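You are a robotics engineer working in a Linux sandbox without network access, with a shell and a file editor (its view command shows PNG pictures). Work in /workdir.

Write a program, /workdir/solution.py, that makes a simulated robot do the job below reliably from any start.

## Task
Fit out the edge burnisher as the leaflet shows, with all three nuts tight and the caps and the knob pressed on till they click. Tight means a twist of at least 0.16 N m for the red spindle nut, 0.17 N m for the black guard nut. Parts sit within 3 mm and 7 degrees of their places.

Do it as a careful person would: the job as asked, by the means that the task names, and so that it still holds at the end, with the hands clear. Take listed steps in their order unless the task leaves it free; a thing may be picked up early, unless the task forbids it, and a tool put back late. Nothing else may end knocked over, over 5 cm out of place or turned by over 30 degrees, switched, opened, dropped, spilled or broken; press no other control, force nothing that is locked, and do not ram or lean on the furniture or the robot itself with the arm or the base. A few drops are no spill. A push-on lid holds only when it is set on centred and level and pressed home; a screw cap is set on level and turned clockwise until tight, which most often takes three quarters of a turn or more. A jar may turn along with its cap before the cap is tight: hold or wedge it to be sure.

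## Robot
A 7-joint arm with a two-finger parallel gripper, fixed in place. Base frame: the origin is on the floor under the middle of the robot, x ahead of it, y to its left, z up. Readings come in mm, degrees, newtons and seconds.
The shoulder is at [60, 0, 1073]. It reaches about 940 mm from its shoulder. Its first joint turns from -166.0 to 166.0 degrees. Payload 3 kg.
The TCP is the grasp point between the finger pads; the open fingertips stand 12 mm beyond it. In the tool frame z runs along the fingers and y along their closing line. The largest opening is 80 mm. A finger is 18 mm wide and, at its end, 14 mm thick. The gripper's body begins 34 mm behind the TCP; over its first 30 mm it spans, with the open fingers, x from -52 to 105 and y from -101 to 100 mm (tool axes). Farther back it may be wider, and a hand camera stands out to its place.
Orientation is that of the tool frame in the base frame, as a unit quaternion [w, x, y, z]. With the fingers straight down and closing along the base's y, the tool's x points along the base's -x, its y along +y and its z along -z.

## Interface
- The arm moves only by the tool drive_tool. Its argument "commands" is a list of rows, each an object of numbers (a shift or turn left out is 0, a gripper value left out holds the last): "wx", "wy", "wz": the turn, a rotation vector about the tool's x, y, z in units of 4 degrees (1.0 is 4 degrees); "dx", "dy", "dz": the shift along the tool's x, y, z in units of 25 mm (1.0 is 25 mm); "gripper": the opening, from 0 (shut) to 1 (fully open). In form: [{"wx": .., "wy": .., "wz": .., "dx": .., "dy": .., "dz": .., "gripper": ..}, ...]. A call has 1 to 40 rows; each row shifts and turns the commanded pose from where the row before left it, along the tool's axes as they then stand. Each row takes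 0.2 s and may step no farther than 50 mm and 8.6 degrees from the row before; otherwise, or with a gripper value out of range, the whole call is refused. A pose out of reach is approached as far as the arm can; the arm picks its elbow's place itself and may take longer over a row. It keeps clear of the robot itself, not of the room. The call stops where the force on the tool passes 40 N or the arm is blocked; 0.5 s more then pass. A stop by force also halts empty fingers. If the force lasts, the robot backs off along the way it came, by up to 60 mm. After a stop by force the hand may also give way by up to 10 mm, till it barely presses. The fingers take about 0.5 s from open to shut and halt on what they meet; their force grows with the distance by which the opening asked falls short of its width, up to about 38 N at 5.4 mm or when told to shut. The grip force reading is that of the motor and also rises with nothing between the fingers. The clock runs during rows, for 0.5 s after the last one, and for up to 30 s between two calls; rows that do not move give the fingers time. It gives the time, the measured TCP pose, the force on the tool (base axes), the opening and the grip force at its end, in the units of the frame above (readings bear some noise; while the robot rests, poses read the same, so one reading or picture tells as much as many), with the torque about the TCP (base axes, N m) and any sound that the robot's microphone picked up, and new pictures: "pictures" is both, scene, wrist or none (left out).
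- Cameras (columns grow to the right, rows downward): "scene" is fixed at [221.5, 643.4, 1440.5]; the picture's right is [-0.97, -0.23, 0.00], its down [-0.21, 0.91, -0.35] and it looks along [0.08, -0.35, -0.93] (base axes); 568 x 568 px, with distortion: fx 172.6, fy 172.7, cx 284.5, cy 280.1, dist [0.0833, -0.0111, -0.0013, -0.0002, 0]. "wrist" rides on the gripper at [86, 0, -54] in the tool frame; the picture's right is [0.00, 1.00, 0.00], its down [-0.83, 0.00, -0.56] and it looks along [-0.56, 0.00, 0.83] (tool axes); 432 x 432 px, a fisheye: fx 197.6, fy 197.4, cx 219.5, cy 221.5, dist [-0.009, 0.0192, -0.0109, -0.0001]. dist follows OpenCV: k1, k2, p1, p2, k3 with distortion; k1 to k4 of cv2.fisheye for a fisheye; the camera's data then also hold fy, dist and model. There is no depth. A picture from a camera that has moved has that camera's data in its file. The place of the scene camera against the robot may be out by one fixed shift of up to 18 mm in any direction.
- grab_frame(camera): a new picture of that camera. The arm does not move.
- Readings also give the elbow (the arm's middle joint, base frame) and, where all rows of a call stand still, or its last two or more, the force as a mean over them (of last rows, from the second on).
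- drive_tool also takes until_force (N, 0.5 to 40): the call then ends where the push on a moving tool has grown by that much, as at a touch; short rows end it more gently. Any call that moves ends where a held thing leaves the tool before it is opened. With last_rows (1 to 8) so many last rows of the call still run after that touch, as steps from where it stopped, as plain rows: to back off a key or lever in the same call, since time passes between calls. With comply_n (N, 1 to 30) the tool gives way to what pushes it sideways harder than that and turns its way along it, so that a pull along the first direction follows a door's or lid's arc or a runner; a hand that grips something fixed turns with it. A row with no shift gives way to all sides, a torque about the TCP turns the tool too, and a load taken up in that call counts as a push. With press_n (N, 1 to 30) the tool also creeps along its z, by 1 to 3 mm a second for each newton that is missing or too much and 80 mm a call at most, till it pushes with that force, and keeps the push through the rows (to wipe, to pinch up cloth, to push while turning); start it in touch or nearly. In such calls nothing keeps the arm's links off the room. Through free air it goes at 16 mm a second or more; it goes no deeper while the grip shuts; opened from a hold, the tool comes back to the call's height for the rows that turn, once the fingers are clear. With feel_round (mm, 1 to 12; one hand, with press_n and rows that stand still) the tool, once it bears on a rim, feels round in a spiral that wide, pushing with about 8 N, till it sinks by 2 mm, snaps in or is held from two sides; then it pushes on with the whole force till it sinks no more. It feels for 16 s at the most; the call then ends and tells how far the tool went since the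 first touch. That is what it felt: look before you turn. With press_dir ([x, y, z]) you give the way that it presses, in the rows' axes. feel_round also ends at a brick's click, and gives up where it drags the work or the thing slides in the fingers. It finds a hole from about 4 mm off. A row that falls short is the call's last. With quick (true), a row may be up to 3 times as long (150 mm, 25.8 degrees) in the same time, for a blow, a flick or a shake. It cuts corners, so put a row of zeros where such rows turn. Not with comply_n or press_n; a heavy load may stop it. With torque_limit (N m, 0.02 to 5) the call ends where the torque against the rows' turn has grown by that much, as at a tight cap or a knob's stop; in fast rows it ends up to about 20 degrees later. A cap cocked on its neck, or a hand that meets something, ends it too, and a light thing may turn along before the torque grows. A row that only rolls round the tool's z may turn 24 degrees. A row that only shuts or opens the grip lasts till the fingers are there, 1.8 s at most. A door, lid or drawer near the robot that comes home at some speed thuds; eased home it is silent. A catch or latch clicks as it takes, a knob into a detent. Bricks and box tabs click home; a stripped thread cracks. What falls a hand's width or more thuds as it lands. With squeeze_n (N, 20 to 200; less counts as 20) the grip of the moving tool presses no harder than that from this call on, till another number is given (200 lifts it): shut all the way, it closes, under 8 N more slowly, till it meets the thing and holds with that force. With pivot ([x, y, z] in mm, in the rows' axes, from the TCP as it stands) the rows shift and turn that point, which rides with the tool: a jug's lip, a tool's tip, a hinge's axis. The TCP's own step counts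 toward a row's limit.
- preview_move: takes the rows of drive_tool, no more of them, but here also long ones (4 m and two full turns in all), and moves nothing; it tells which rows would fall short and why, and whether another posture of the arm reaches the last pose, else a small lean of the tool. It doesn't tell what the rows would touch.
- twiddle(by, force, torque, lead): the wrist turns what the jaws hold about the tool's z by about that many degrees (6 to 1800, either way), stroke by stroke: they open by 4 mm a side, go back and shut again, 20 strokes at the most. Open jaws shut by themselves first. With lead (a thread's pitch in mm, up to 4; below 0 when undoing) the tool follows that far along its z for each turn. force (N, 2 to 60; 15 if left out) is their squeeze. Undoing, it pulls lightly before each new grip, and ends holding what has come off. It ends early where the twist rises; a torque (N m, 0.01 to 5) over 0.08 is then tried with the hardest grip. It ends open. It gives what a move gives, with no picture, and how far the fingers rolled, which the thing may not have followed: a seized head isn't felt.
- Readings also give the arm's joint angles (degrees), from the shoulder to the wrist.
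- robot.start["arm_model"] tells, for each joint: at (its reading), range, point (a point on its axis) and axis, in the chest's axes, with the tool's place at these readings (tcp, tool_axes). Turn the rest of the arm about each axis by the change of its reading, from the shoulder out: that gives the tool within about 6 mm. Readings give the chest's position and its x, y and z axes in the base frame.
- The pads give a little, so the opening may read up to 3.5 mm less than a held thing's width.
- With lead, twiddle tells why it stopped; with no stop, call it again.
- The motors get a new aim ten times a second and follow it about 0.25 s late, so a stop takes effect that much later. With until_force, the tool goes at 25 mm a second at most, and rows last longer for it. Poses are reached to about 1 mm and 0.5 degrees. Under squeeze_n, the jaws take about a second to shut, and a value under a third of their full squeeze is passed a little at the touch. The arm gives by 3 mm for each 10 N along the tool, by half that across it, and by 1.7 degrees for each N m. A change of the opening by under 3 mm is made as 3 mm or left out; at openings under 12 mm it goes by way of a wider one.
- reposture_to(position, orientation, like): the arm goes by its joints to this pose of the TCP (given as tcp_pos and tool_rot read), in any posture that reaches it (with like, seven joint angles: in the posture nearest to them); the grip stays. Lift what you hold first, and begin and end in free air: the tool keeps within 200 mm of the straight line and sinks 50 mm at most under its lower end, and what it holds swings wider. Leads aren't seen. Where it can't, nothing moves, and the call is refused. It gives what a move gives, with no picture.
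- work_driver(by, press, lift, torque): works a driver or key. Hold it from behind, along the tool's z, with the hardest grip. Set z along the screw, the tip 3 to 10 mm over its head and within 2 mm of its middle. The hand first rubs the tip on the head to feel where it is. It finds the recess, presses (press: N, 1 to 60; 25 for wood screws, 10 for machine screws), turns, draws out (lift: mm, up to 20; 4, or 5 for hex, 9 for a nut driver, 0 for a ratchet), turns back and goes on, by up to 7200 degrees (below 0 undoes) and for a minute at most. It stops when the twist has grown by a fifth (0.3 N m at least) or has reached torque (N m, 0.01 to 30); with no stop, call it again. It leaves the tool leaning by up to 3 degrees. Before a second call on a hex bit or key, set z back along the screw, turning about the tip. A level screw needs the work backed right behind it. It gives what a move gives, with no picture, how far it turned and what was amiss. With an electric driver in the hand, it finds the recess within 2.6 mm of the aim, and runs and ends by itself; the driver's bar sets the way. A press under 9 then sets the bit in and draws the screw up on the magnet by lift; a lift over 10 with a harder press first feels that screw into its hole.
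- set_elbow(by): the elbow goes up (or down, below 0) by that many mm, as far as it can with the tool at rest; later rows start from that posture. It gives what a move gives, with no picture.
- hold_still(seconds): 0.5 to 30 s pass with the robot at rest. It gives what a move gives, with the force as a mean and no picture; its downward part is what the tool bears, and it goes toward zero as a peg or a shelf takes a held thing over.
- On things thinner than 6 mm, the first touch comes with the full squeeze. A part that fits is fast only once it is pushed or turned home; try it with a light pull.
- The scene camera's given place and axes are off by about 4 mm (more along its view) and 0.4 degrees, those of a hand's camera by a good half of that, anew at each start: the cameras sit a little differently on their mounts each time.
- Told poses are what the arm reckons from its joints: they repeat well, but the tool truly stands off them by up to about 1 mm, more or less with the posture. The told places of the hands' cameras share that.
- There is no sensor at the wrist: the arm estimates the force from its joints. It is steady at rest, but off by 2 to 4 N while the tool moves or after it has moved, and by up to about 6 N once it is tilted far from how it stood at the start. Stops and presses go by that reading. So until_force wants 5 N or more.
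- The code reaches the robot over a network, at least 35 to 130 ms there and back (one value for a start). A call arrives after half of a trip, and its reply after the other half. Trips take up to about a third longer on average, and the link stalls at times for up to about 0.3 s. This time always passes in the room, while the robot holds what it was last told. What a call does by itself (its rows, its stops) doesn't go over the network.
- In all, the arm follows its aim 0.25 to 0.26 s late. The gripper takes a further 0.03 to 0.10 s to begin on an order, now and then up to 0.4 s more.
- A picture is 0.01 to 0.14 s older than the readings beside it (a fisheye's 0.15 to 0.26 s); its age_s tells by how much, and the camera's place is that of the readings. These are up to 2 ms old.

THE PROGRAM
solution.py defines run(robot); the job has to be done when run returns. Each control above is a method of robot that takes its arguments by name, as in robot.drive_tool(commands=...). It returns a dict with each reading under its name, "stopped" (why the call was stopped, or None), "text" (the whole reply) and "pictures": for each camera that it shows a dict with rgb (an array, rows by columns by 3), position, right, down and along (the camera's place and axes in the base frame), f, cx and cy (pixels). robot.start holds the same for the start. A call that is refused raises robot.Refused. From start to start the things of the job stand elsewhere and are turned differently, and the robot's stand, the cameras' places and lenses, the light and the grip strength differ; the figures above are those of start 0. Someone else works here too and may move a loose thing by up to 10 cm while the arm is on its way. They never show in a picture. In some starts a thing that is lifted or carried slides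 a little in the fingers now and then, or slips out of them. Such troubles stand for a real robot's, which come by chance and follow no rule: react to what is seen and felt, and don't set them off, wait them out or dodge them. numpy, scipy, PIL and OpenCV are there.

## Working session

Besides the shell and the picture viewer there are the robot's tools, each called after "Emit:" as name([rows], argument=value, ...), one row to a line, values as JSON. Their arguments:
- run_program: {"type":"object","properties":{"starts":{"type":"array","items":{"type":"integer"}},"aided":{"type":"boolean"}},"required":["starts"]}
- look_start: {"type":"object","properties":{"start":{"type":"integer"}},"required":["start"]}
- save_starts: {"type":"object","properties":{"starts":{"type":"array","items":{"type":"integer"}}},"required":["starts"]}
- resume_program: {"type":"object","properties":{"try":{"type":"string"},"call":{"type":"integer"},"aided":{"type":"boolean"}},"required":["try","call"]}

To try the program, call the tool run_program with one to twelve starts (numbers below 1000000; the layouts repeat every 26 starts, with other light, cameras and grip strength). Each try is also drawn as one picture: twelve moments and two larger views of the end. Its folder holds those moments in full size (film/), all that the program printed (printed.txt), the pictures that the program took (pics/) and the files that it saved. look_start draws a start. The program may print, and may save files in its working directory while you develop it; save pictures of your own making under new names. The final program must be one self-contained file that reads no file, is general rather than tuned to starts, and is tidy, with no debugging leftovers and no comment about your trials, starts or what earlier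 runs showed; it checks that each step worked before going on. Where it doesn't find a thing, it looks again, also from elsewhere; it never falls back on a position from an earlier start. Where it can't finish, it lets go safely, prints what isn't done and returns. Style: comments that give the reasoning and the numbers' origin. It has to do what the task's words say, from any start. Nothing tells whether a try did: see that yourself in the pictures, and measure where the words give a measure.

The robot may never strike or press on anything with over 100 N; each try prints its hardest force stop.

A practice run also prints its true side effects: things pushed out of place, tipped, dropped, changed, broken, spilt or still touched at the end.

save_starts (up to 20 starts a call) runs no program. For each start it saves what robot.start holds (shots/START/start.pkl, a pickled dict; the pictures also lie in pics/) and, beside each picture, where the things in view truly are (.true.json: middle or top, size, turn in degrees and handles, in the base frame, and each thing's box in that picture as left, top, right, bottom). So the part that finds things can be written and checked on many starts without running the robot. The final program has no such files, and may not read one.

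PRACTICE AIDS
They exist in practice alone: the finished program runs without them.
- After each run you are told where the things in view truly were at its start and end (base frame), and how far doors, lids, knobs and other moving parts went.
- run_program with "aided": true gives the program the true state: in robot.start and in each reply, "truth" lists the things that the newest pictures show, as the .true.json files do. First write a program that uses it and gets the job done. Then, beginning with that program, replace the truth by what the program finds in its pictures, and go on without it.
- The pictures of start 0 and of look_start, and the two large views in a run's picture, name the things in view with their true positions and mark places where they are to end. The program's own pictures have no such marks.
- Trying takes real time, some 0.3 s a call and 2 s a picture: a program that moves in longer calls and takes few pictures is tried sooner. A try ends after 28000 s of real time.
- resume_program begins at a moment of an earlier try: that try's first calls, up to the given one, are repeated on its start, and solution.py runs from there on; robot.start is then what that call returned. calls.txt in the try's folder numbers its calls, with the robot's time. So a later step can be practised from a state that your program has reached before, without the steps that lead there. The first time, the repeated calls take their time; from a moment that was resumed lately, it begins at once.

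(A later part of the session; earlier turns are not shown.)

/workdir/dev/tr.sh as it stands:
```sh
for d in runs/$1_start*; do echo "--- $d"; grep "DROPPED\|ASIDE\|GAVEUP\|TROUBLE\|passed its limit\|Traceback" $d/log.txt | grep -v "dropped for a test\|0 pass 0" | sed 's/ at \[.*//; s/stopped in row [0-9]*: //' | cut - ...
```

Emit:
run_program(starts=[68,69,83,85,87,88,89,90,91,92,93,94], aided=true)

```text
start 68: the program ran to its end; ended at 3873 s after 1815 calls; force stops 2, the hardest at 71 N; side effects: none; picture: runs/048_start68/film.png
truly, at the start (base frame, mm): steel drive collar middle [223.0, 520.0, 745.0], turned -106.0 degrees; white felt wheel middle [4.0, 632.0, 748.0], turned -178.0 degrees; brass wheel spacer middle [308.0, 413.0, 745.0], turned 63.0 degrees; dark wide-groove wheel middle [106.0, 766.0, 751.0], turned -32.0 degrees; pale three-groove wheel middle [113.0, 654.0, 751.0], turned -166.0 degrees; black top flange middle [473.0, 635.0, 744.0], turned -76.0 degrees; grey dust pan middle [307.0, 764.0, 757.0], turned -139.0 degrees; yellow guard middle [767.0, 357.0, 786.0], turned -48.0 degrees; steel guide axle middle [609.0, 24.0, 773.0], turned 62.0 degrees; white guide spool middle [537.0, 610.0, 756.0], turned 116.0 degrees; steel guide axle middle [601.0, 540.0, 773.0], turned -66.0 degrees; white guide spool middle [683.0, 464.0, 756.0], turned -60.0 degrees; brass wax socket middle [587.0, 412.0, 758.0], turned 179.0 degrees; orange wax stick middle [437.0, 236.0, 766.0], turned -55.0 degrees; red spindle nut middle [416.0, 716.0, 747.0], turned 139.0 degrees; black guard nut middle [337.0, 337.0, 747.0], turned 36.0 degrees
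truly, at the end (base frame, mm): white felt wheel middle [391.0, 532.0, 818.0], turned 141.0 degrees; dark wide-groove wheel middle [391.0, 533.0, 847.0], turned -64.0 degrees; pale three-groove wheel middle [391.0, 533.0, 869.0], turned 163.0 degrees; black top flange middle [391.0, 532.0, 884.0], turned -177.0 degrees; grey dust pan middle [358.0, 500.0, 765.0], turned -45.0 degrees; yellow guard middle [427.0, 568.0, 846.0], turned -45.0 degrees; white guide spool middle [410.0, 446.0, 824.0], turned 176.0 degrees; white guide spool middle [305.0, 552.0, 824.0], turned -100.0 degrees; brass wax socket middle [301.0, 618.0, 798.0], turned -111.0 degrees; orange wax stick middle [302.0, 618.0, 810.0], turned -11.0 degrees; red spindle nut middle [391.0, 532.0, 897.0], turned 42.0 degrees; blue axle cap middle [305.0, 552.0, 847.0], turned 83.0 degrees; black guard nut middle [378.0, 616.0, 811.0], turned -27.0 degrees; blue axle cap middle [411.0, 446.0, 847.0], turned 40.0 degrees; black guard nut middle [474.0, 520.0, 811.0], turned -37.0 degrees; grey speed knob middle [477.0, 443.0, 809.0], turned -145.0 degrees

start 69: the program ran to its end; ended at 2147 s after 1070 calls; force stops 0; side effects: none; picture: runs/048_start69/film.png
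truly, at the start (base frame, mm): steel drive collar middle [400.0, 313.0, 745.0], turned -54.0 degrees; white felt wheel middle [505.0, 614.0, 748.0], turned 118.0 degrees; brass wheel spacer middle [272.0, 385.0, 745.0], turned 29.0 degrees; dark wide-groove wheel middle [121.0, 577.0, 751.0], turned 18.0 degrees; pale three-groove wheel middle [361.0, 379.0, 751.0], turned -18.0 degrees; black top flange middle [667.0, 490.0, 744.0], turned -175.0 degrees; grey dust pan middle [342.0, 728.0, 757.0], turned -107.0 degrees; yellow guard middle [708.0, 380.0, 786.0], turned -107.0 degrees; steel guide axle middle [638.0, 448.0, 773.0], turned -123.0 degrees; white guide spool middle [941.0, 85.0, 756.0], turned 96.0 degrees; steel guide axle middle [801.0, 242.0, 773.0], turned 174.0 degrees; white guide spool middle [456.0, 220.0, 756.0], turned -74.0 degrees; brass wax socket middle [311.0, 314.0, 758.0], turned -77.0 degrees; orange wax stick middle [764.0, 287.0, 766.0], turned 114.0 degrees; red spindle nut middle [263.0, 465.0, 747.0], turned 97.0 degrees; blue axle cap middle [572.0, 122.0, 746.0], turned 48.0 degrees
truly, at the end (base frame, mm): white felt wheel middle [497.0, 426.0, 818.0], turned 111.0 degrees; dark wide-groove wheel middle [497.0, 427.0, 847.0], turned -22.0 degrees; pale three-groove wheel middle [497.0, 426.0, 869.0], turned -169.0 degrees; black top flange middle [497.0, 427.0, 884.0], turned -175.0 degrees; grey dust pan middle [464.0, 394.0, 765.0], turned -45.0 degrees; yellow guard middle [532.0, 463.0, 846.0], turned -45.0 degrees; white guide spool middle [411.0, 447.0, 824.0], turned 26.0 degrees; white guide spool middle [517.0, 341.0, 824.0], turned -14.0 degrees; brass wax socket middle [407.0, 513.0, 798.0], turned -67.0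 degrees; orange wax stick middle [407.0, 513.0, 810.0], turned 155.0 degrees; red spindle nut middle [497.0, 426.0, 897.0], turned 47.0 degrees; blue axle cap middle [517.0, 341.0, 847.0], turned 78.0 degrees; black guard nut middle [484.0, 510.0, 811.0], turned 104.0 degrees; blue axle cap middle [411.0, 447.0, 847.0], turned -91.0 degrees; black guard nut middle [581.0, 414.0, 811.0], turned 17.0 degrees; grey speed knob middle [583.0, 337.0, 809.0], turned 115.0 degrees

start 83: the program ran to its end; ended at 1804 s after 876 calls; force stops 0; side effects: none; picture: runs/048_start83/film.png
truly, at the start (base frame, mm): steel drive collar middle [275.0, 364.0, 745.0], turned 161.0 degrees; white felt wheel middle [299.0, 511.0, 748.0], turned 144.0 degrees; brass wheel spacer middle [144.0, 641.0, 745.0], turned 16.0 degrees; dark wide-groove wheel middle [555.0, 544.0, 751.0], turned -8.0 degrees; pale three-groove wheel middle [268.0, 832.0, 751.0], turned -24.0 degrees; black top flange middle [323.0, 429.0, 744.0], turned -1.0 degrees; grey dust pan middle [376.0, 696.0, 757.0], turned 96.0 degrees; yellow guard middle [829.0, 150.0, 786.0], turned 129.0 degrees; steel guide axle middle [622.0, 498.0, 773.0], turned 147.0 degrees; white guide spool middle [375.0, 250.0, 756.0], turned 43.0 degrees; steel guide axle middle [571.0, 245.0, 773.0], turned 20.0 degrees; white guide spool middle [663.0, 467.0, 756.0], turned 67.0 degrees; brass wax socket middle [335.0, 566.0, 758.0], turned -131.0 degrees; orange wax stick middle [701.0, 110.0, 766.0], turned -100.0 degrees; red spindle nut middle [203.0, 543.0, 747.0], turned -48.0 degrees; blue axle cap middle [633.0, 52.0, 746.0], turned 128.0 degrees
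truly, at the end (base frame, mm): white felt wheel middle [497.0, 427.0, 818.0], turned 48.0 degrees; dark wide-groove wheel middle [497.0, 426.0, 847.0], turned 29.0 degrees; pale three-groove wheel middle [497.0, 426.0, 869.0], turned 164.0 degrees; black top flange middle [497.0, 426.0, 884.0], turned -111.0 degrees; grey dust pan middle [464.0, 394.0, 765.0], turned -45.0 degrees; yellow guard middle [532.0, 463.0, 846.0], turned -45.0 degrees; white guide spool middle [517.0, 340.0, 824.0], turned 94.0 degrees; white guide spool middle [411.0, 446.0, 824.0], turned -14.0 degrees; brass wax socket middle [407.0, 512.0, 798.0], turned -129.0 degrees; orange wax stick middle [407.0, 512.0, 810.0], turned -50.0 degrees; red spindle nut middle [497.0, 426.0, 897.0], turned -82.0 degrees; blue axle cap middle [517.0, 340.0, 847.0], turned 158.0 degrees; black guard nut middle [581.0, 414.0, 811.0], turned -18.0 degrees; blue axle cap middle [411.0, 446.0, 847.0], turned 17.0 degrees; black guard nut middle [484.0, 510.0, 811.0], turned -46.0 degrees; grey speed knob middle [583.0, 337.0, 809.0], turned -15.0 degrees

start 85: the program ran to its end; ended at 2135 s after 1049 calls; force stops 0; side effects: none; picture: runs/048_start85/film.png
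truly, at the start (base frame, mm): steel drive collar middle [462.0, 241.0, 745.0], turned 5.0 degrees; white felt wheel middle [40.0, 717.0, 748.0], turned 162.0 degrees; brass wheel spacer middle [179.0, 472.0, 745.0], turned -117.0 degrees; dark wide-groove wheel middle [450.0, 699.0, 751.0], turned -92.0 degrees; pale three-groove wheel middle [140.0, 697.0, 751.0], turned 169.0 degrees; black top flange middle [343.0, 726.0, 744.0], turned 94.0 degrees; grey dust pan middle [202.0, 553.0, 757.0], turned 42.0 degrees; yellow guard middle [690.0, 441.0, 786.0], turned 163.0 degrees; steel guide axle middle [600.0, 225.0, 780.0], turned -152.0 degrees; white guide spool middle [568.0, 143.0, 756.0], turned 77.0 degrees; steel guide axle middle [833.0, 317.0, 773.0], turned -15.0 degrees; white guide spool middle [502.0, 287.0, 756.0], turned -56.0 degrees; brass wax socket middle [257.0, 382.0, 758.0], turned -59.0 degrees; orange wax stick middle [691.0, 310.0, 766.0], turned -54.0 degrees; red spindle nut middle [567.0, 541.0, 747.0], turned 68.0 degrees; blue axle cap middle [770.0, 164.0, 746.0], turned 170.0 degrees
truly, at the end (base frame, mm): white felt wheel middle [462.0, 461.0, 818.0], turned 117.0 degrees; dark wide-groove wheel middle [461.0, 462.0, 847.0], turned -61.0 degrees; pale three-groove wheel middle [462.0, 462.0, 869.0], turned 136.0 degrees; black top flange middle [462.0, 462.0, 884.0], turned 74.0 degrees; grey dust pan middle [429.0, 429.0, 765.0], turned -45.0 degrees; yellow guard middle [497.0, 497.0, 846.0], turned -45.0 degrees; white guide spool middle [375.0, 482.0, 824.0], turned -3.0 degrees; white guide spool middle [482.0, 376.0, 824.0], turned 13.0 degrees; brass wax socket middle [372.0, 548.0, 798.0], turned -58.0 degrees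; orange wax stick middle [371.0, 548.0, 810.0], turned -23.0 degrees; red spindle nut middle [462.0, 462.0, 897.0], turned -59.0 degrees; blue axle cap middle [376.0, 482.0, 847.0], turned -120.0 degrees; black guard nut middle [449.0, 545.0, 811.0], turned 15.0 degrees; blue axle cap middle [482.0, 376.0, 847.0], turned 135.0 degrees; black guard nut middle [545.0, 449.0, 811.0], turned 46.0 degrees; grey speed knob middle [547.0, 372.0, 809.0], turned -56.0 degrees

start 87: the program ran to its end; ended at 1945 s after 946 calls; force stops 0; side effects: none; picture: runs/048_start87/film.png
truly, at the start (base frame, mm): steel drive collar middle [394.0, 513.0, 745.0], turned -89.0 degrees; white felt wheel middle [159.0, 605.0, 748.0], turned 149.0 degrees; brass wheel spacer middle [303.0, 368.0, 745.0], turned -59.0 degrees; dark wide-groove wheel middle [313.0, 466.0, 751.0], turned -38.0 degrees; pale three-groove wheel middle [209.0, 433.0, 751.0], turned -38.0 degrees; black top flange middle [216.0, 519.0, 744.0], turned -93.0 degrees; grey dust pan middle [553.0, 573.0, 757.0], turned 112.0 degrees; yellow guard middle [939.0, 93.0, 786.0], turned 49.0 degrees; steel guide axle middle [490.0, 282.0, 773.0], turned 158.0 degrees; white guide spool middle [857.0, -28.0, 756.0], turned -89.0 degrees; steel guide axle middle [809.0, 61.0, 773.0], turned -2.0 degrees; white guide spool middle [770.0, 354.0, 756.0], turned 121.0 degrees; brass wax socket middle [618.0, 114.0, 758.0], turned 72.0 degrees; orange wax stick middle [838.0, 92.0, 766.0], turned 8.0 degrees; red spindle nut middle [359.0, 610.0, 747.0], turned -9.0 degrees; blue axle cap middle [542.0, 213.0, 746.0], turned 165.0 degrees
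truly, at the end (base frame, mm): white felt wheel middle [568.0, 355.0, 818.0], turned 116.0 degrees; dark wide-groove wheel middle [568.0, 356.0, 847.0], turned -63.0 degrees; pale three-groove wheel middle [568.0, 356.0, 869.0], turned -68.0 degrees; black top flange middle [568.0, 356.0, 884.0], turned -124.0 degrees; grey dust pan middle [535.0, 322.0, 765.0], turned -45.0 degrees; yellow guard middle [604.0, 392.0, 846.0], turned -45.0 degrees; white guide spool middle [482.0, 375.0, 824.0], turned -89.0 degrees; white guide spool middle [587.0, 269.0, 824.0], turned -169.0 degrees; brass wax socket middle [478.0, 442.0, 798.0], turned 123.0 degrees; orange wax stick middle [477.0, 442.0, 810.0], turned 48.0 degrees; red spindle nut middle [568.0, 356.0, 897.0], turned -24.0 degrees; blue axle cap middle [588.0, 269.0, 847.0], turned 165.0 degrees; black guard nut middle [651.0, 343.0, 811.0], turned -12.0 degrees; blue axle cap middle [482.0, 376.0, 847.0], turned -123.0 degrees; black guard nut middle [555.0, 439.0, 811.0], turned 146.0 degrees; grey speed knob middle [653.0, 266.0, 809.0], turned -31.0 degrees

start 88: the program ran to its end; ended at 1832 s after 827 calls; force stops 0; side effects: none; picture: runs/048_start88/film.png
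truly, at the start (base frame, mm): steel drive collar middle [315.0, 636.0, 745.0], turned -115.0 degrees; white felt wheel middle [8.0, 759.0, 748.0], turned -104.0 degrees; brass wheel spacer middle [201.0, 605.0, 745.0], turned -178.0 degrees; dark wide-groove wheel middle [462.0, 358.0, 751.0], turned -155.0 degrees; pale three-groove wheel middle [380.0, 753.0, 751.0], turned 9.0 degrees; black top flange middle [105.0, 718.0, 744.0], turned -166.0 degrees; grey dust pan middle [247.0, 783.0, 757.0], turned -38.0 degrees; yellow guard middle [884.0, 332.0, 786.0], turned 97.0 degrees; steel guide axle middle [776.0, 267.0, 773.0], turned -146.0 degrees; white guide spool middle [538.0, 158.0, 756.0], turned -90.0 degrees; steel guide axle middle [675.0, 170.0, 773.0], turned 41.0 degrees; white guide spool middle [732.0, 330.0, 756.0], turned 29.0 degrees; brass wax socket middle [598.0, 268.0, 758.0], turned -159.0 degrees; orange wax stick middle [780.0, 13.0, 766.0], turned -150.0 degrees; red spindle nut middle [178.0, 546.0, 747.0], turned 108.0 degrees; blue axle cap middle [398.0, 306.0, 746.0], turned 80.0 degrees
truly, at the end (base frame, mm): white felt wheel middle [497.0, 497.0, 818.0], turned -132.0 degrees; dark wide-groove wheel middle [497.0, 497.0, 847.0], turned -95.0 degrees; pale three-groove wheel middle [497.0, 497.0, 869.0], turned -142.0 degrees; black top flange middle [497.0, 497.0, 884.0], turned 155.0 degrees; grey dust pan middle [464.0, 464.0, 765.0], turned -45.0 degrees; yellow guard middle [533.0, 533.0, 846.0], turned -45.0 degrees; steel guide axle middle [776.0, 267.0, 773.0], turned -146.0 degrees; white guide spool middle [538.0, 158.0, 756.0], turned -90.0 degrees; steel guide axle middle [675.0, 170.0, 773.0], turned 41.0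 degrees; white guide spool middle [732.0, 330.0, 756.0], turned 29.0 degrees; brass wax socket middle [598.0, 268.0, 758.0], turned -159.0 degrees; orange wax stick middle [780.0, 13.0, 766.0], turned -150.0 degrees; red spindle nut middle [497.0, 497.0, 897.0], turned 83.0 degrees; blue axle cap middle [398.0, 306.0, 746.0], turned 80.0 degrees; black guard nut middle [581.0, 484.0, 811.0], turned 138.0 degrees; blue axle cap middle [714.0, 481.0, 746.0], turned -125.0 degrees
Stopped: the hand cannot get at the guard nut. Not done: guard nut, guide axle, guide axle, guide spool, guide spool, axle cap, axle cap, speed knob, wax socket, wax stick

start 89: the program ran to its end; ended at 1862 s after 908 calls; force stops 0; side effects: none; picture: runs/048_start89/film.png
truly, at the start (base frame, mm): steel drive collar middle [361.0, 367.0, 745.0], turned -8.0 degrees; white felt wheel middle [152.0, 605.0, 748.0], turned 73.0 degrees; brass wheel spacer middle [303.0, 402.0, 745.0], turned 87.0 degrees; dark wide-groove wheel middle [452.0, 686.0, 751.0], turned 174.0 degrees; pale three-groove wheel middle [111.0, 792.0, 751.0], turned -112.0 degrees; black top flange middle [561.0, 541.0, 744.0], turned 45.0 degrees; grey dust pan middle [315.0, 615.0, 757.0], turned 156.0 degrees; yellow guard middle [510.0, 211.0, 786.0], turned -49.0 degrees; steel guide axle middle [616.0, 41.0, 773.0], turned -110.0 degrees; white guide spool middle [435.0, 315.0, 756.0], turned 165.0 degrees; steel guide axle middle [619.0, 221.0, 773.0], turned -53.0 degrees; white guide spool middle [693.0, 389.0, 756.0], turned -155.0 degrees; brass wax socket middle [745.0, 168.0, 758.0], turned -175.0 degrees; orange wax stick middle [805.0, 112.0, 766.0], turned -122.0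 degrees; red spindle nut middle [218.0, 557.0, 747.0], turned -59.0 degrees; blue axle cap middle [461.0, 157.0, 746.0], turned 178.0 degrees
truly, at the end (base frame, mm): white felt wheel middle [497.0, 426.0, 818.0], turned 33.0 degrees; dark wide-groove wheel middle [497.0, 427.0, 847.0], turned -176.0 degrees; pale three-groove wheel middle [497.0, 426.0, 869.0], turned -174.0 degrees; black top flange middle [498.0, 426.0, 884.0], turned -95.0 degrees; grey dust pan middle [464.0, 394.0, 765.0], turned -45.0 degrees; yellow guard middle [532.0, 462.0, 846.0], turned -45.0 degrees; white guide spool middle [517.0, 340.0, 824.0], turned -116.0 degrees; white guide spool middle [411.0, 446.0, 824.0], turned 145.0 degrees; brass wax socket middle [407.0, 512.0, 798.0], turned -153.0 degrees; orange wax stick middle [407.0, 513.0, 810.0], turned -71.0 degrees; red spindle nut middle [497.0, 426.0, 897.0], turned -82.0 degrees; blue axle cap middle [517.0, 340.0, 847.0], turned -162.0 degrees; black guard nut middle [484.0, 510.0, 811.0], turned -175.0 degrees; blue axle cap middle [411.0, 446.0, 847.0], turned -97.0 degrees; black guard nut middle [581.0, 414.0, 811.0], turned 139.0 degrees; grey speed knob middle [583.0, 337.0, 809.0], turned 30.0 degrees

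start 90: the program ran to its end; ended at 1823 s after 912 calls; force stops 0; side effects: none; picture: runs/048_start90/film.png
truly, at the start (base frame, mm): steel drive collar middle [581.0, 297.0, 745.0], turned -147.0 degrees; white felt wheel middle [578.0, 148.0, 748.0], turned 92.0 degrees; brass wheel spacer middle [509.0, 282.0, 745.0], turned 136.0 degrees; dark wide-groove wheel middle [747.0, 162.0, 751.0], turned 84.0 degrees; pale three-groove wheel middle [661.0, 394.0, 751.0], turned -59.0 degrees; black top flange middle [542.0, 220.0, 744.0], turned 140.0 degrees; grey dust pan middle [771.0, 253.0, 757.0], turned 93.0 degrees; yellow guard middle [607.0, -512.0, 786.0], turned -23.0 degrees; steel guide axle middle [774.0, -297.0, 773.0], turned -92.0 degrees; white guide spool middle [487.0, -155.0, 756.0], turned -7.0 degrees; steel guide axle middle [514.0, -388.0, 773.0], turned -64.0 degrees; white guide spool middle [746.0, -236.0, 756.0], turned 33.0 degrees; brass wax socket middle [565.0, -54.0, 758.0], turned -8.0 degrees; orange wax stick middle [640.0, -250.0, 766.0], turned 160.0 degrees; blue axle cap middle [595.0, -185.0, 746.0], turned -44.0 degrees; black guard nut middle [471.0, -526.0, 747.0], turned 114.0 degrees
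truly, at the end (base frame, mm): white felt wheel middle [703.0, -49.0, 818.0], turned 49.0 degrees; dark wide-groove wheel middle [703.0, -49.0, 847.0], turned 65.0 degrees; pale three-groove wheel middle [703.0, -50.0, 869.0], turned -97.0 degrees; black top flange middle [703.0, -49.0, 884.0], turned 111.0 degrees; grey dust pan middle [657.0, -50.0, 765.0], turned -90.0 degrees; yellow guard middle [753.0, -50.0, 846.0], turned -90.0 degrees; white guide spool middle [656.0, -125.0, 824.0], turned 54.0 degrees; white guide spool middle [656.0, 25.0, 824.0], turned -168.0 degrees; brass wax socket middle [700.0, 74.0, 798.0], turned 13.0 degrees; orange wax stick middle [700.0, 75.0, 810.0], turned 170.0 degrees; red spindle nut middle [703.0, -50.0, 897.0], turned -3.0 degrees; blue axle cap middle [656.0, -125.0, 847.0], turned -44.0 degrees; black guard nut middle [753.0, -118.0, 811.0], turned 18.0 degrees; blue axle cap middle [656.0, 25.0, 847.0], turned -24.0 degrees; black guard nut middle [753.0, 18.0, 811.0], turned -161.0 degrees; grey speed knob middle [700.0, -174.0, 809.0], turned -94.0 degrees

start 91: the program ran to its end; ended at 2211 s after 1029 calls; force stops 0; side effects: none; picture: runs/048_start91/film.png
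truly, at the start (base frame, mm): steel drive collar middle [393.0, 386.0, 745.0], turned -39.0 degrees; white felt wheel middle [395.0, 682.0, 748.0], turned -58.0 degrees; brass wheel spacer middle [344.0, 496.0, 745.0], turned 126.0 degrees; dark wide-groove wheel middle [103.0, 715.0, 751.0], turned -63.0 degrees; pale three-groove wheel middle [175.0, 828.0, 751.0], turned 128.0 degrees; black top flange middle [300.0, 536.0, 744.0], turned 50.0 degrees; grey dust pan middle [186.0, 601.0, 757.0], turned 179.0 degrees; yellow guard middle [820.0, 462.0, 786.0], turned -139.0 degrees; steel guide axle middle [780.0, 306.0, 773.0], turned 130.0 degrees; white guide spool middle [432.0, 345.0, 756.0], turned -107.0 degrees; steel guide axle middle [544.0, 332.0, 773.0], turned 173.0 degrees; white guide spool middle [643.0, 95.0, 756.0], turned -143.0 degrees; brass wax socket middle [578.0, 185.0, 758.0], turned -154.0 degrees; orange wax stick middle [649.0, 235.0, 766.0], turned -173.0 degrees; red spindle nut middle [320.0, 399.0, 747.0], turned 168.0 degrees; black guard nut middle [759.0, 69.0, 747.0], turned 107.0 degrees
truly, at the end (base frame, mm): white felt wheel middle [497.0, 497.0, 818.0], turned -107.0 degrees; dark wide-groove wheel middle [497.0, 497.0, 847.0], turned -104.0 degrees; pale three-groove wheel middle [497.0, 497.0, 869.0], turned 158.0 degrees; black top flange middle [497.0, 497.0, 884.0], turned -9.0 degrees; grey dust pan middle [464.0, 464.0, 765.0], turned -45.0 degrees; yellow guard middle [533.0, 533.0, 846.0], turned -45.0 degrees; steel guide axle middle [411.0, 517.0, 814.0], turned 119.0 degrees; white guide spool middle [432.0, 345.0, 756.0], turned -107.0 degrees; steel guide axle middle [517.0, 411.0, 814.0], turned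 -119.0 degrees; white guide spool middle [643.0, 95.0, 756.0], turned -143.0 degrees; brass wax socket middle [578.0, 185.0, 758.0], turned -154.0 degrees; orange wax stick middle [649.0, 235.0, 766.0], turned -173.0 degrees; red spindle nut middle [497.0, 497.0, 897.0], turned 173.0 degrees; black guard nut middle [484.0, 581.0, 811.0], turned 164.0 degrees; black guard nut middle [581.0, 484.0, 811.0], turned -65.0 degrees; grey speed knob middle [766.0, 249.0, 748.0], turned -163.0 degrees
Stopped: a pose is out of reach. Not done: guide axle, guide spool, guide spool, axle cap, axle cap, speed knob, wax socket, wax stick

start 92: the program ran to its end; ended at 2046 s after 1002 calls; force stops 0; side effects: none; picture: runs/048_start92/film.png
truly, at the start (base frame, mm): steel drive collar middle [351.0, 266.0, 745.0], turned 180.0 degrees; white felt wheel middle [422.0, 483.0, 748.0], turned -167.0 degrees; brass wheel spacer middle [540.0, 627.0, 745.0], turned 150.0 degrees; dark wide-groove wheel middle [407.0, 398.0, 751.0], turned 88.0 degrees; pale three-groove wheel middle [393.0, 600.0, 751.0], turned 10.0 degrees; black top flange middle [599.0, 586.0, 744.0], turned 30.0 degrees; grey dust pan middle [414.0, 781.0, 757.0], turned -120.0 degrees; yellow guard middle [659.0, -104.0, 786.0], turned 57.0 degrees; steel guide axle middle [666.0, 233.0, 773.0], turned 114.0 degrees; white guide spool middle [467.0, -28.0, 756.0], turned 18.0 degrees; steel guide axle middle [382.0, 199.0, 773.0], turned 154.0 degrees; white guide spool middle [531.0, -61.0, 756.0], turned 138.0 degrees; brass wax socket middle [685.0, 113.0, 758.0], turned -85.0 degrees; orange wax stick middle [417.0, -61.0, 766.0], turned 29.0 degrees; red spindle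 nut middle [409.0, 316.0, 747.0], turned -159.0 degrees; black guard nut middle [718.0, 299.0, 747.0], turned -28.0 degrees
truly, at the end (base frame, mm): white felt wheel middle [553.0, 350.0, 818.0], turned 133.0 degrees; dark wide-groove wheel middle [553.0, 350.0, 847.0], turned 148.0 degrees; pale three-groove wheel middle [553.0, 350.0, 869.0], turned -23.0 degrees; black top flange middle [553.0, 350.0, 884.0], turned -120.0 degrees; grey dust pan middle [506.0, 350.0, 765.0], turned -90.0 degrees; yellow guard middle [603.0, 350.0, 846.0], turned -90.0 degrees; white guide spool middle [506.0, 275.0, 824.0], turned 68.0 degrees; white guide spool middle [506.0, 424.0, 824.0], turned -142.0 degrees; brass wax socket middle [550.0, 474.0, 798.0], turned -160.0 degrees; orange wax stick middle [551.0, 474.0, 810.0], turned 59.0 degrees; red spindle nut middle [553.0, 350.0, 897.0], turned -96.0 degrees; blue axle cap middle [506.0, 425.0, 847.0], turned 56.0 degrees; black guard nut middle [603.0, 418.0, 811.0], turned 60.0 degrees; blue axle cap middle [506.0, 275.0, 847.0], turned 17.0 degrees; black guard nut middle [603.0, 282.0, 811.0], turned -75.0 degrees; grey speed knob middle [550.0, 226.0, 809.0], turned -111.0 degrees

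start 93: the program ran to its end; ended at 1752 s after 865 calls; force stops 0; side effects: none; picture: runs/048_start93/film.png
truly, at the start (base frame, mm): steel drive collar middle [169.0, 448.0, 745.0], turned 41.0 degrees; white felt wheel middle [414.0, 656.0, 748.0], turned 74.0 degrees; brass wheel spacer middle [364.0, 746.0, 745.0], turned 22.0 degrees; dark wide-groove wheel middle [111.0, 536.0, 751.0], turned 60.0 degrees; pale three-groove wheel middle [285.0, 792.0, 751.0], turned 167.0 degrees; black top flange middle [361.0, 260.0, 744.0], turned -31.0 degrees; grey dust pan middle [217.0, 691.0, 757.0], turned -45.0 degrees; yellow guard middle [824.0, 430.0, 786.0], turned -48.0 degrees; steel guide axle middle [733.0, 264.0, 773.0], turned -27.0 degrees; white guide spool middle [309.0, 288.0, 756.0], turned -92.0 degrees; steel guide axle middle [661.0, 303.0, 773.0], turned 33.0 degrees; white guide spool middle [513.0, 524.0, 756.0], turned 120.0 degrees; brass wax socket middle [609.0, 11.0, 758.0], turned -79.0 degrees; orange wax stick middle [677.0, 371.0, 766.0], turned 87.0 degrees; red spindle nut middle [244.0, 499.0, 747.0], turned -104.0 degrees; blue axle cap middle [482.0, 122.0, 746.0], turned -161.0 degrees
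truly, at the end (base frame, mm): white felt wheel middle [427.0, 426.0, 818.0], turned 138.0 degrees; dark wide-groove wheel middle [426.0, 427.0, 847.0], turned 28.0 degrees; pale three-groove wheel middle [426.0, 427.0, 869.0], turned -142.0 degrees; black top flange middle [426.0, 426.0, 884.0], turned -11.0 degrees; grey dust pan middle [393.0, 394.0, 765.0], turned -45.0 degrees; yellow guard middle [462.0, 461.0, 846.0], turned -45.0 degrees; white guide spool middle [446.0, 340.0, 824.0], turned 18.0 degrees; white guide spool middle [340.0, 447.0, 824.0], turned -110.0 degrees; brass wax socket middle [336.0, 512.0, 798.0], turned -20.0 degrees; orange wax stick middle [336.0, 511.0, 810.0], turned 117.0 degrees; red spindle nut middle [426.0, 426.0, 897.0], turned -141.0 degrees; blue axle cap middle [446.0, 340.0, 847.0], turned -141.0 degrees; black guard nut middle [510.0, 414.0, 811.0], turned 175.0 degrees; blue axle cap middle [340.0, 446.0, 847.0], turned -63.0 degrees; black guard nut middle [414.0, 510.0, 811.0], turned 75.0 degrees; grey speed knob middle [512.0, 337.0, 809.0], turned 16.0 degrees

start 94: the program ran to its end; ended at 1957 s after 943 calls; force stops 0; side effects: none; picture: runs/048_start94/film.png
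truly, at the start (base frame, mm): steel drive collar middle [223.0, 520.0, 745.0], turned -106.0 degrees; white felt wheel middle [4.0, 632.0, 748.0], turned -178.0 degrees; brass wheel spacer middle [308.0, 413.0, 745.0], turned 63.0 degrees; dark wide-groove wheel middle [106.0, 766.0, 751.0], turned -32.0 degrees; pale three-groove wheel middle [113.0, 654.0, 751.0], turned -166.0 degrees; black top flange middle [473.0, 635.0, 744.0], turned -76.0 degrees; grey dust pan middle [307.0, 764.0, 757.0], turned -139.0 degrees; yellow guard middle [767.0, 357.0, 786.0], turned -48.0 degrees; steel guide axle middle [609.0, 24.0, 773.0], turned 62.0 degrees; white guide spool middle [537.0, 610.0, 756.0], turned 116.0 degrees; steel guide axle middle [601.0, 540.0, 773.0], turned -66.0 degrees; white guide spool middle [683.0, 464.0, 756.0], turned -60.0 degrees; brass wax socket middle [587.0, 412.0, 758.0], turned 179.0 degrees; orange wax stick middle [437.0, 236.0, 766.0], turned -55.0 degrees; red spindle nut middle [416.0, 716.0, 747.0], turned 139.0 degrees; blue axle cap middle [588.0, 217.0, 746.0], turned 15.0 degrees
truly, at the end (base frame, mm): white felt wheel middle [391.0, 532.0, 818.0], turned 132.0 degrees; dark wide-groove wheel middle [391.0, 532.0, 847.0], turned -61.0 degrees; pale three-groove wheel middle [391.0, 533.0, 869.0], turned 161.0 degrees; black top flange middle [391.0, 532.0, 884.0], turned -176.0 degrees; grey dust pan middle [359.0, 499.0, 765.0], turned -45.0 degrees; yellow guard middle [427.0, 568.0, 846.0], turned -45.0 degrees; white guide spool middle [410.0, 447.0, 824.0], turned 175.0 degrees; white guide spool middle [305.0, 552.0, 824.0], turned -100.0 degrees; brass wax socket middle [301.0, 618.0, 798.0], turned -111.0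 degrees; orange wax stick middle [301.0, 618.0, 810.0], turned -15.0 degrees; red spindle nut middle [391.0, 532.0, 897.0], turned 40.0 degrees; blue axle cap middle [305.0, 552.0, 847.0], turned 75.0 degrees; black guard nut middle [474.0, 520.0, 811.0], turned -95.0 degrees; blue axle cap middle [411.0, 446.0, 847.0], turned 40.0 degrees; black guard nut middle [378.0, 616.0, 811.0], turned 136.0 degrees; grey speed knob middle [477.0, 443.0, 809.0], turned -146.0 degrees
```

```bash
cd /workdir; sh dev/tr.sh 048
```

```text
--- runs/048_start68
c69  TROUBLE dust pan: the held thing left the tool
c413  TROUBLE guard nut: the held thing left the tool
c639  ASIDE guard nut 45 pass 0 [0 1.97 1.5] lean 0 18.50 [266.76 -98.55 -60]
c644  TROUBLE guard nut: the guard nut is not where it was
c941  TROUBLE guide axle: the guide axle is not seen on its seat
c998  STOPPED drive_tool the force on the tool passed its limit at 70 N (the readings are from after the stop); the commanded pose
c998  TROUBLE guide axle: the force on the tool passed its limit at 70 N (the readings are from after the stop)
c1047  STOPPED drive_tool the force on the tool passed its limit at 71 N (the readings are from after the stop); the commanded pos
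c1047  TROUBLE guide axle: the force on the tool passed its limit at 71 N (the readings are from after the stop)
c1113  TROUBLE guide axle: the held thing left the tool
c1206  TROUBLE guide axle: the guide axle does not go on
c1265  ASIDE guide axle 98 pass 0 [0 -6.49 1.5] lean 46 9.20 [120.51 -131.38 -60]
c1283  ASIDE guide axle 98 pass 0 [0 3.41 1.5] lean 0 13.62 [54.69 -134.96 -60]
c1295  TROUBLE guide axle: the held thing left the tool
c1409  ASIDE guide axle 98 pass 0 [0 3.41 1.5] lean 22 17.76 [-208.42 -44.26 -60]
c1439  TROUBLE guide axle: the held thing left the tool
c1673  TROUBLE speed knob: the hand met something over the speed knob
--- runs/048_start69
c182  TROUBLE spacer: the held thing left the tool
c396  TROUBLE guard nut: the held thing left the tool
c785  TROUBLE guide axle: the guide axle does not go on
--- runs/048_start83
c718  TROUBLE axle cap: the hand met something over the axle cap
--- runs/048_start85
c612  TROUBLE guide axle: the guide axle does not go on
c735  TROUBLE guide spool: the held thing left the tool
c879  TROUBLE axle cap: the hand met something over the axle cap
--- runs/048_start87
c81  TROUBLE dust pan: the held thing left the tool
c359  ASIDE guard 0 pass 3 [-1.22 0.89 68] lean 46 14.61 [448.34 79.66 -60]
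--- runs/048_start88
c88  TROUBLE drive collar: the held thing left the tool
c190  TROUBLE spacer: the held thing left the tool
c591  TROUBLE guard nut: the held thing left the tool
c626  TROUBLE guard nut: the hand cannot get at the guard nut
--- runs/048_start89
c734  TROUBLE axle cap: the hand met something over the axle cap
--- runs/048_start90
c743  TROUBLE axle cap: the hand met something over the axle cap
--- runs/048_start91
c774  TROUBLE guide axle: the guide axle is not seen on its seat
c808  TROUBLE guide axle: a pose is out of reach
--- runs/048_start92
c772  TROUBLE axle cap: the hand met something over the axle cap
c908  TROUBLE wax socket: the held thing left the tool
--- runs/048_start93
--- runs/048_start94
c174  TROUBLE spacer: the spacer has been moved
```

```bash
cd /workdir; for s in 83 85 89 90 92; do grep -B3 -A8 "TROUBLE.*met something" runs/048_start$s/log.txt | grep "look\|TROUBLE\|grip" | cut -d' ' -f2- | cut -c1-200; echo; done; grep -B8 -A12 "c774  TROUBLE" runs/048_start91/log.txt | grep -v NEW | cut -d' ' -f2- | cut -c1-200; echo; grep -B8 -A22 "c941  TROUBLE" runs/048_start68/log.txt | grep -v NEW | cut -d' ' -f2- | cut -c1-230
```

```text
c713 p080 look axle cap share 0.84 colour 0.42 moved [-0.47 0.13 0 0 0 0] ERR [212.6 -45.7 -100.4]
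c718  TROUBLE axle cap: the hand met something over the axle cap at [729.6 294.3 752.71] [85.03 0.05] [18.4 58.4 6.9 76.2 -8 46.4 -57.3]
c761 p083 look axle cap share 0.86 colour 0.35 moved [0.14 0.46 0 0 0 0] ERR [212.5 -45.4 -100.4]

c874 p092 look axle cap share 0.72 colour 0.73 moved [-0.83 0.19 0 0 0 0] ERR [0.6 1.7 0.6]
c879  TROUBLE axle cap: the hand met something over the axle cap at [770.59 165.72 753.61] [55.11 0.16] [12.7 57.6 0.5 77.2 -0.7 45.5 -41.8]
c920 p095 look axle cap share 0.75 colour 0.74 moved [0.59 0.65 0 0 0 0] ERR [0.9 1.8 0.6]

c729 p084 look axle cap share 0.84 colour 0.45 moved [-0.35 0.08 0 0 0 0] ERR [216.1 -46.7 -100.4]
c734  TROUBLE axle cap: the hand met something over the axle cap at [733.14 293.34 752] [84.94 0] [23.6 58.6 -0.1 75.4 0.3 46.2 -61.5]
c779 p087 look axle cap share 0.84 colour 0.40 moved [-0.54 -0.34 0 0 0 0] ERR [216.1 -46.6 -100.4]

c738 p081 look axle cap share 0.76 colour 0.41 moved [-0.14 1.49 0 0 0 0] ERR [-107.3 -213.7 -100.4]
c743  TROUBLE axle cap: the hand met something over the axle cap at [548.69 -338.74 752.41] [9.93 0.23] [-24.9 39.4 -9.1 114.6 12.2 27.4 -52.8]
c790 p084 look axle cap share 0.72 colour 0.38 moved [0.05 0.54 0 0 0 0] ERR [-107.1 -214.4 -100.4]

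c767 p088 look axle cap share 0.83 colour 0.55 moved [-0.33 0.1 0 0 0 0] ERR [-1.4 -0.6 0.6]
c772  TROUBLE axle cap: the hand met something over the axle cap at [596.65 61.45 751.5] [9.95 0.11] [16.8 34 -8.7 126.1 14.4 21 -13.8]
c819 p091 look axle cap share 0.82 colour 0.56 moved [0.93 -0.39 0 0 0 0] ERR [-0.8 -0.5 0.6]

c759 p073 grip z 739.80 w 8.00 lean 12 score 18.50 18.50 ERR [-0.5 -0.2 -0.2]
c763 p074 check  w 8.00 ERR [-0.7 0.3 0]
c763  deck [-0.32 -0.28 0.01] 0.06
c770  aim [-0.35 -0.19 3.91]
c771  down False [0.42 0.37 -19.49] F [-1.3 -1 0.6]
c774 p075 height 0.00 0.22 0.87 ERR [-0.6 0.7 0.1]
c774  TROUBLE guide axle: the guide axle is not seen on its seat at [410.42 517.62 862.41] [-234.95 11.97] [51.9 31.3 6.8 105.9 -19.3 49.3 -54]
c774  == guide axle
c806  survey
c806  new guide axle 0 True [620.65 662.77 747 -45.03 0 0]
c806  route [-3.16 -4.44] [71.41 590.61 980.09 -26.42 0.03] [50.15 802.4 877 -5.18 0]
c808  TROUBLE guide axle: a pose is out of reach at [570.6 613.1 979.8] [45.03 0.11] [51.7 65.4 -5.1 28.4 4.6 86.4 4.3]
c808  == guide axle
c842  survey
c842  new guide axle 0 True [620.89 663.07 747 -45.03 0 0]
c842  route [-3.04 -4.3] [71.41 590.82 979.88 -26.45 0.01] [50.15 802.78 877 -5.18 0]
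c844  TROUBLE guide axle: a pose is out of reach at [571.1 613.6 980.5] [44.92 -0.11] [52.2 66.2 -6.9 27 6.3 86.9 4.1]
c844  == guide axle
c878  survey

c921 p081 near 0.30 0.25 ERR [-0.1 0.3 0]
c924 p082 grip z 739.89 w 8.00 lean 0 score 18.50 18.50 ERR [-0.8 0.5 -0.1]
c930 p083 check  w 8.00 ERR [-0.3 -0.4 -0.2]
c930  deck [-0.18 -0.64 0.42] 0.01
c937  aim [-0.26 0.06 2.81]
c938  down False [0.3 -0.09 -19.59] F [1.9 0.5 -2.8]
c941 p084 height 0.00 0.21 0.84 ERR [0.2 -0.1 -0.5]
c941  TROUBLE guide axle: the guide axle is not seen on its seat at [409.58 446.81 860.66] [-224.84 0.32] [49.6 21.6 2.3 123.8 -2.2 34.5 -81.6]
c941  == guide axle
c975  survey
c975  new guide axle 0 True [600.7 540.01 740 -45.04 0 0]
c975  new wax socket 90 False [582.19 418.06 740 218.31 0 0]
c975  new guide axle 0 True [334.11 464.35 740 -45.04 0 0]
c983  reading 2 [((0.33), 0, 0, 0), ((0.17), 0, 1, 1), ((0.17), 0, 1, 258)]
c983 p085 closer 0.33 ERR [-0.2 -0.2 0]
c993  reading 2 [((0.45), 0, 0, 0), ((0.42), 0, 2, 0), ((0.26), 0, 1, 180)]
c993 p086 closer 0.45 ERR [-1.6 0.9 0]
c998  STOPPED drive_tool stopped in row 5: the force on the tool passed its limit at 70 N (the readings are from after the stop); the commanded pose is now the measured one
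c998  TROUBLE guide axle: stopped in row 5: the force on the tool passed its limit at 70 N (the readings are from after the stop) at [382.6 418.5 859.7] [-225.39 0.12] [50.8 16.7 1.6 132.1 -1.1 30.9 -81.5]
c998  == guide axle
c1030  survey
c1030  new guide axle 0 True [600.53 539.94 740 -45.04 0 0]
c1030  new wax socket 90 True [589.61 413.97 740 -45.04 0 0]
c1030  new guide axle 0 True [334.29 464.2 740 -45.04 0 0]
c1036  reading 2 [((0.36), 0, 0, 0), ((0.15), 0, 1, 258), ((0.14), 0, 1, 189)]
c1036 p087 closer 0.36 ERR [-0.7 -0.4 0]
c1042  reading 2 [((0.38), 0, 0, 0), ((0.33), 0, 2, 0), ((0.23), 0, 1, 124)]
c1042 p088 closer 0.38 ERR [-1.2 -0.7 0]
c1047  STOPPED drive_tool stopped in row 5: the force on the tool passed its limit at 71 N (the readings are from after the stop); the commanded pose is now the measured one
c1047  TROUBLE guide axle: stopped in row 5: the force on the tool passed its limit at 71 N (the readings are from after the stop) at [381.7 418.8 859.8] [-225.03 0.23] [40.3 17.1 11.7 132 -7.1 31.2 -77.5]
```

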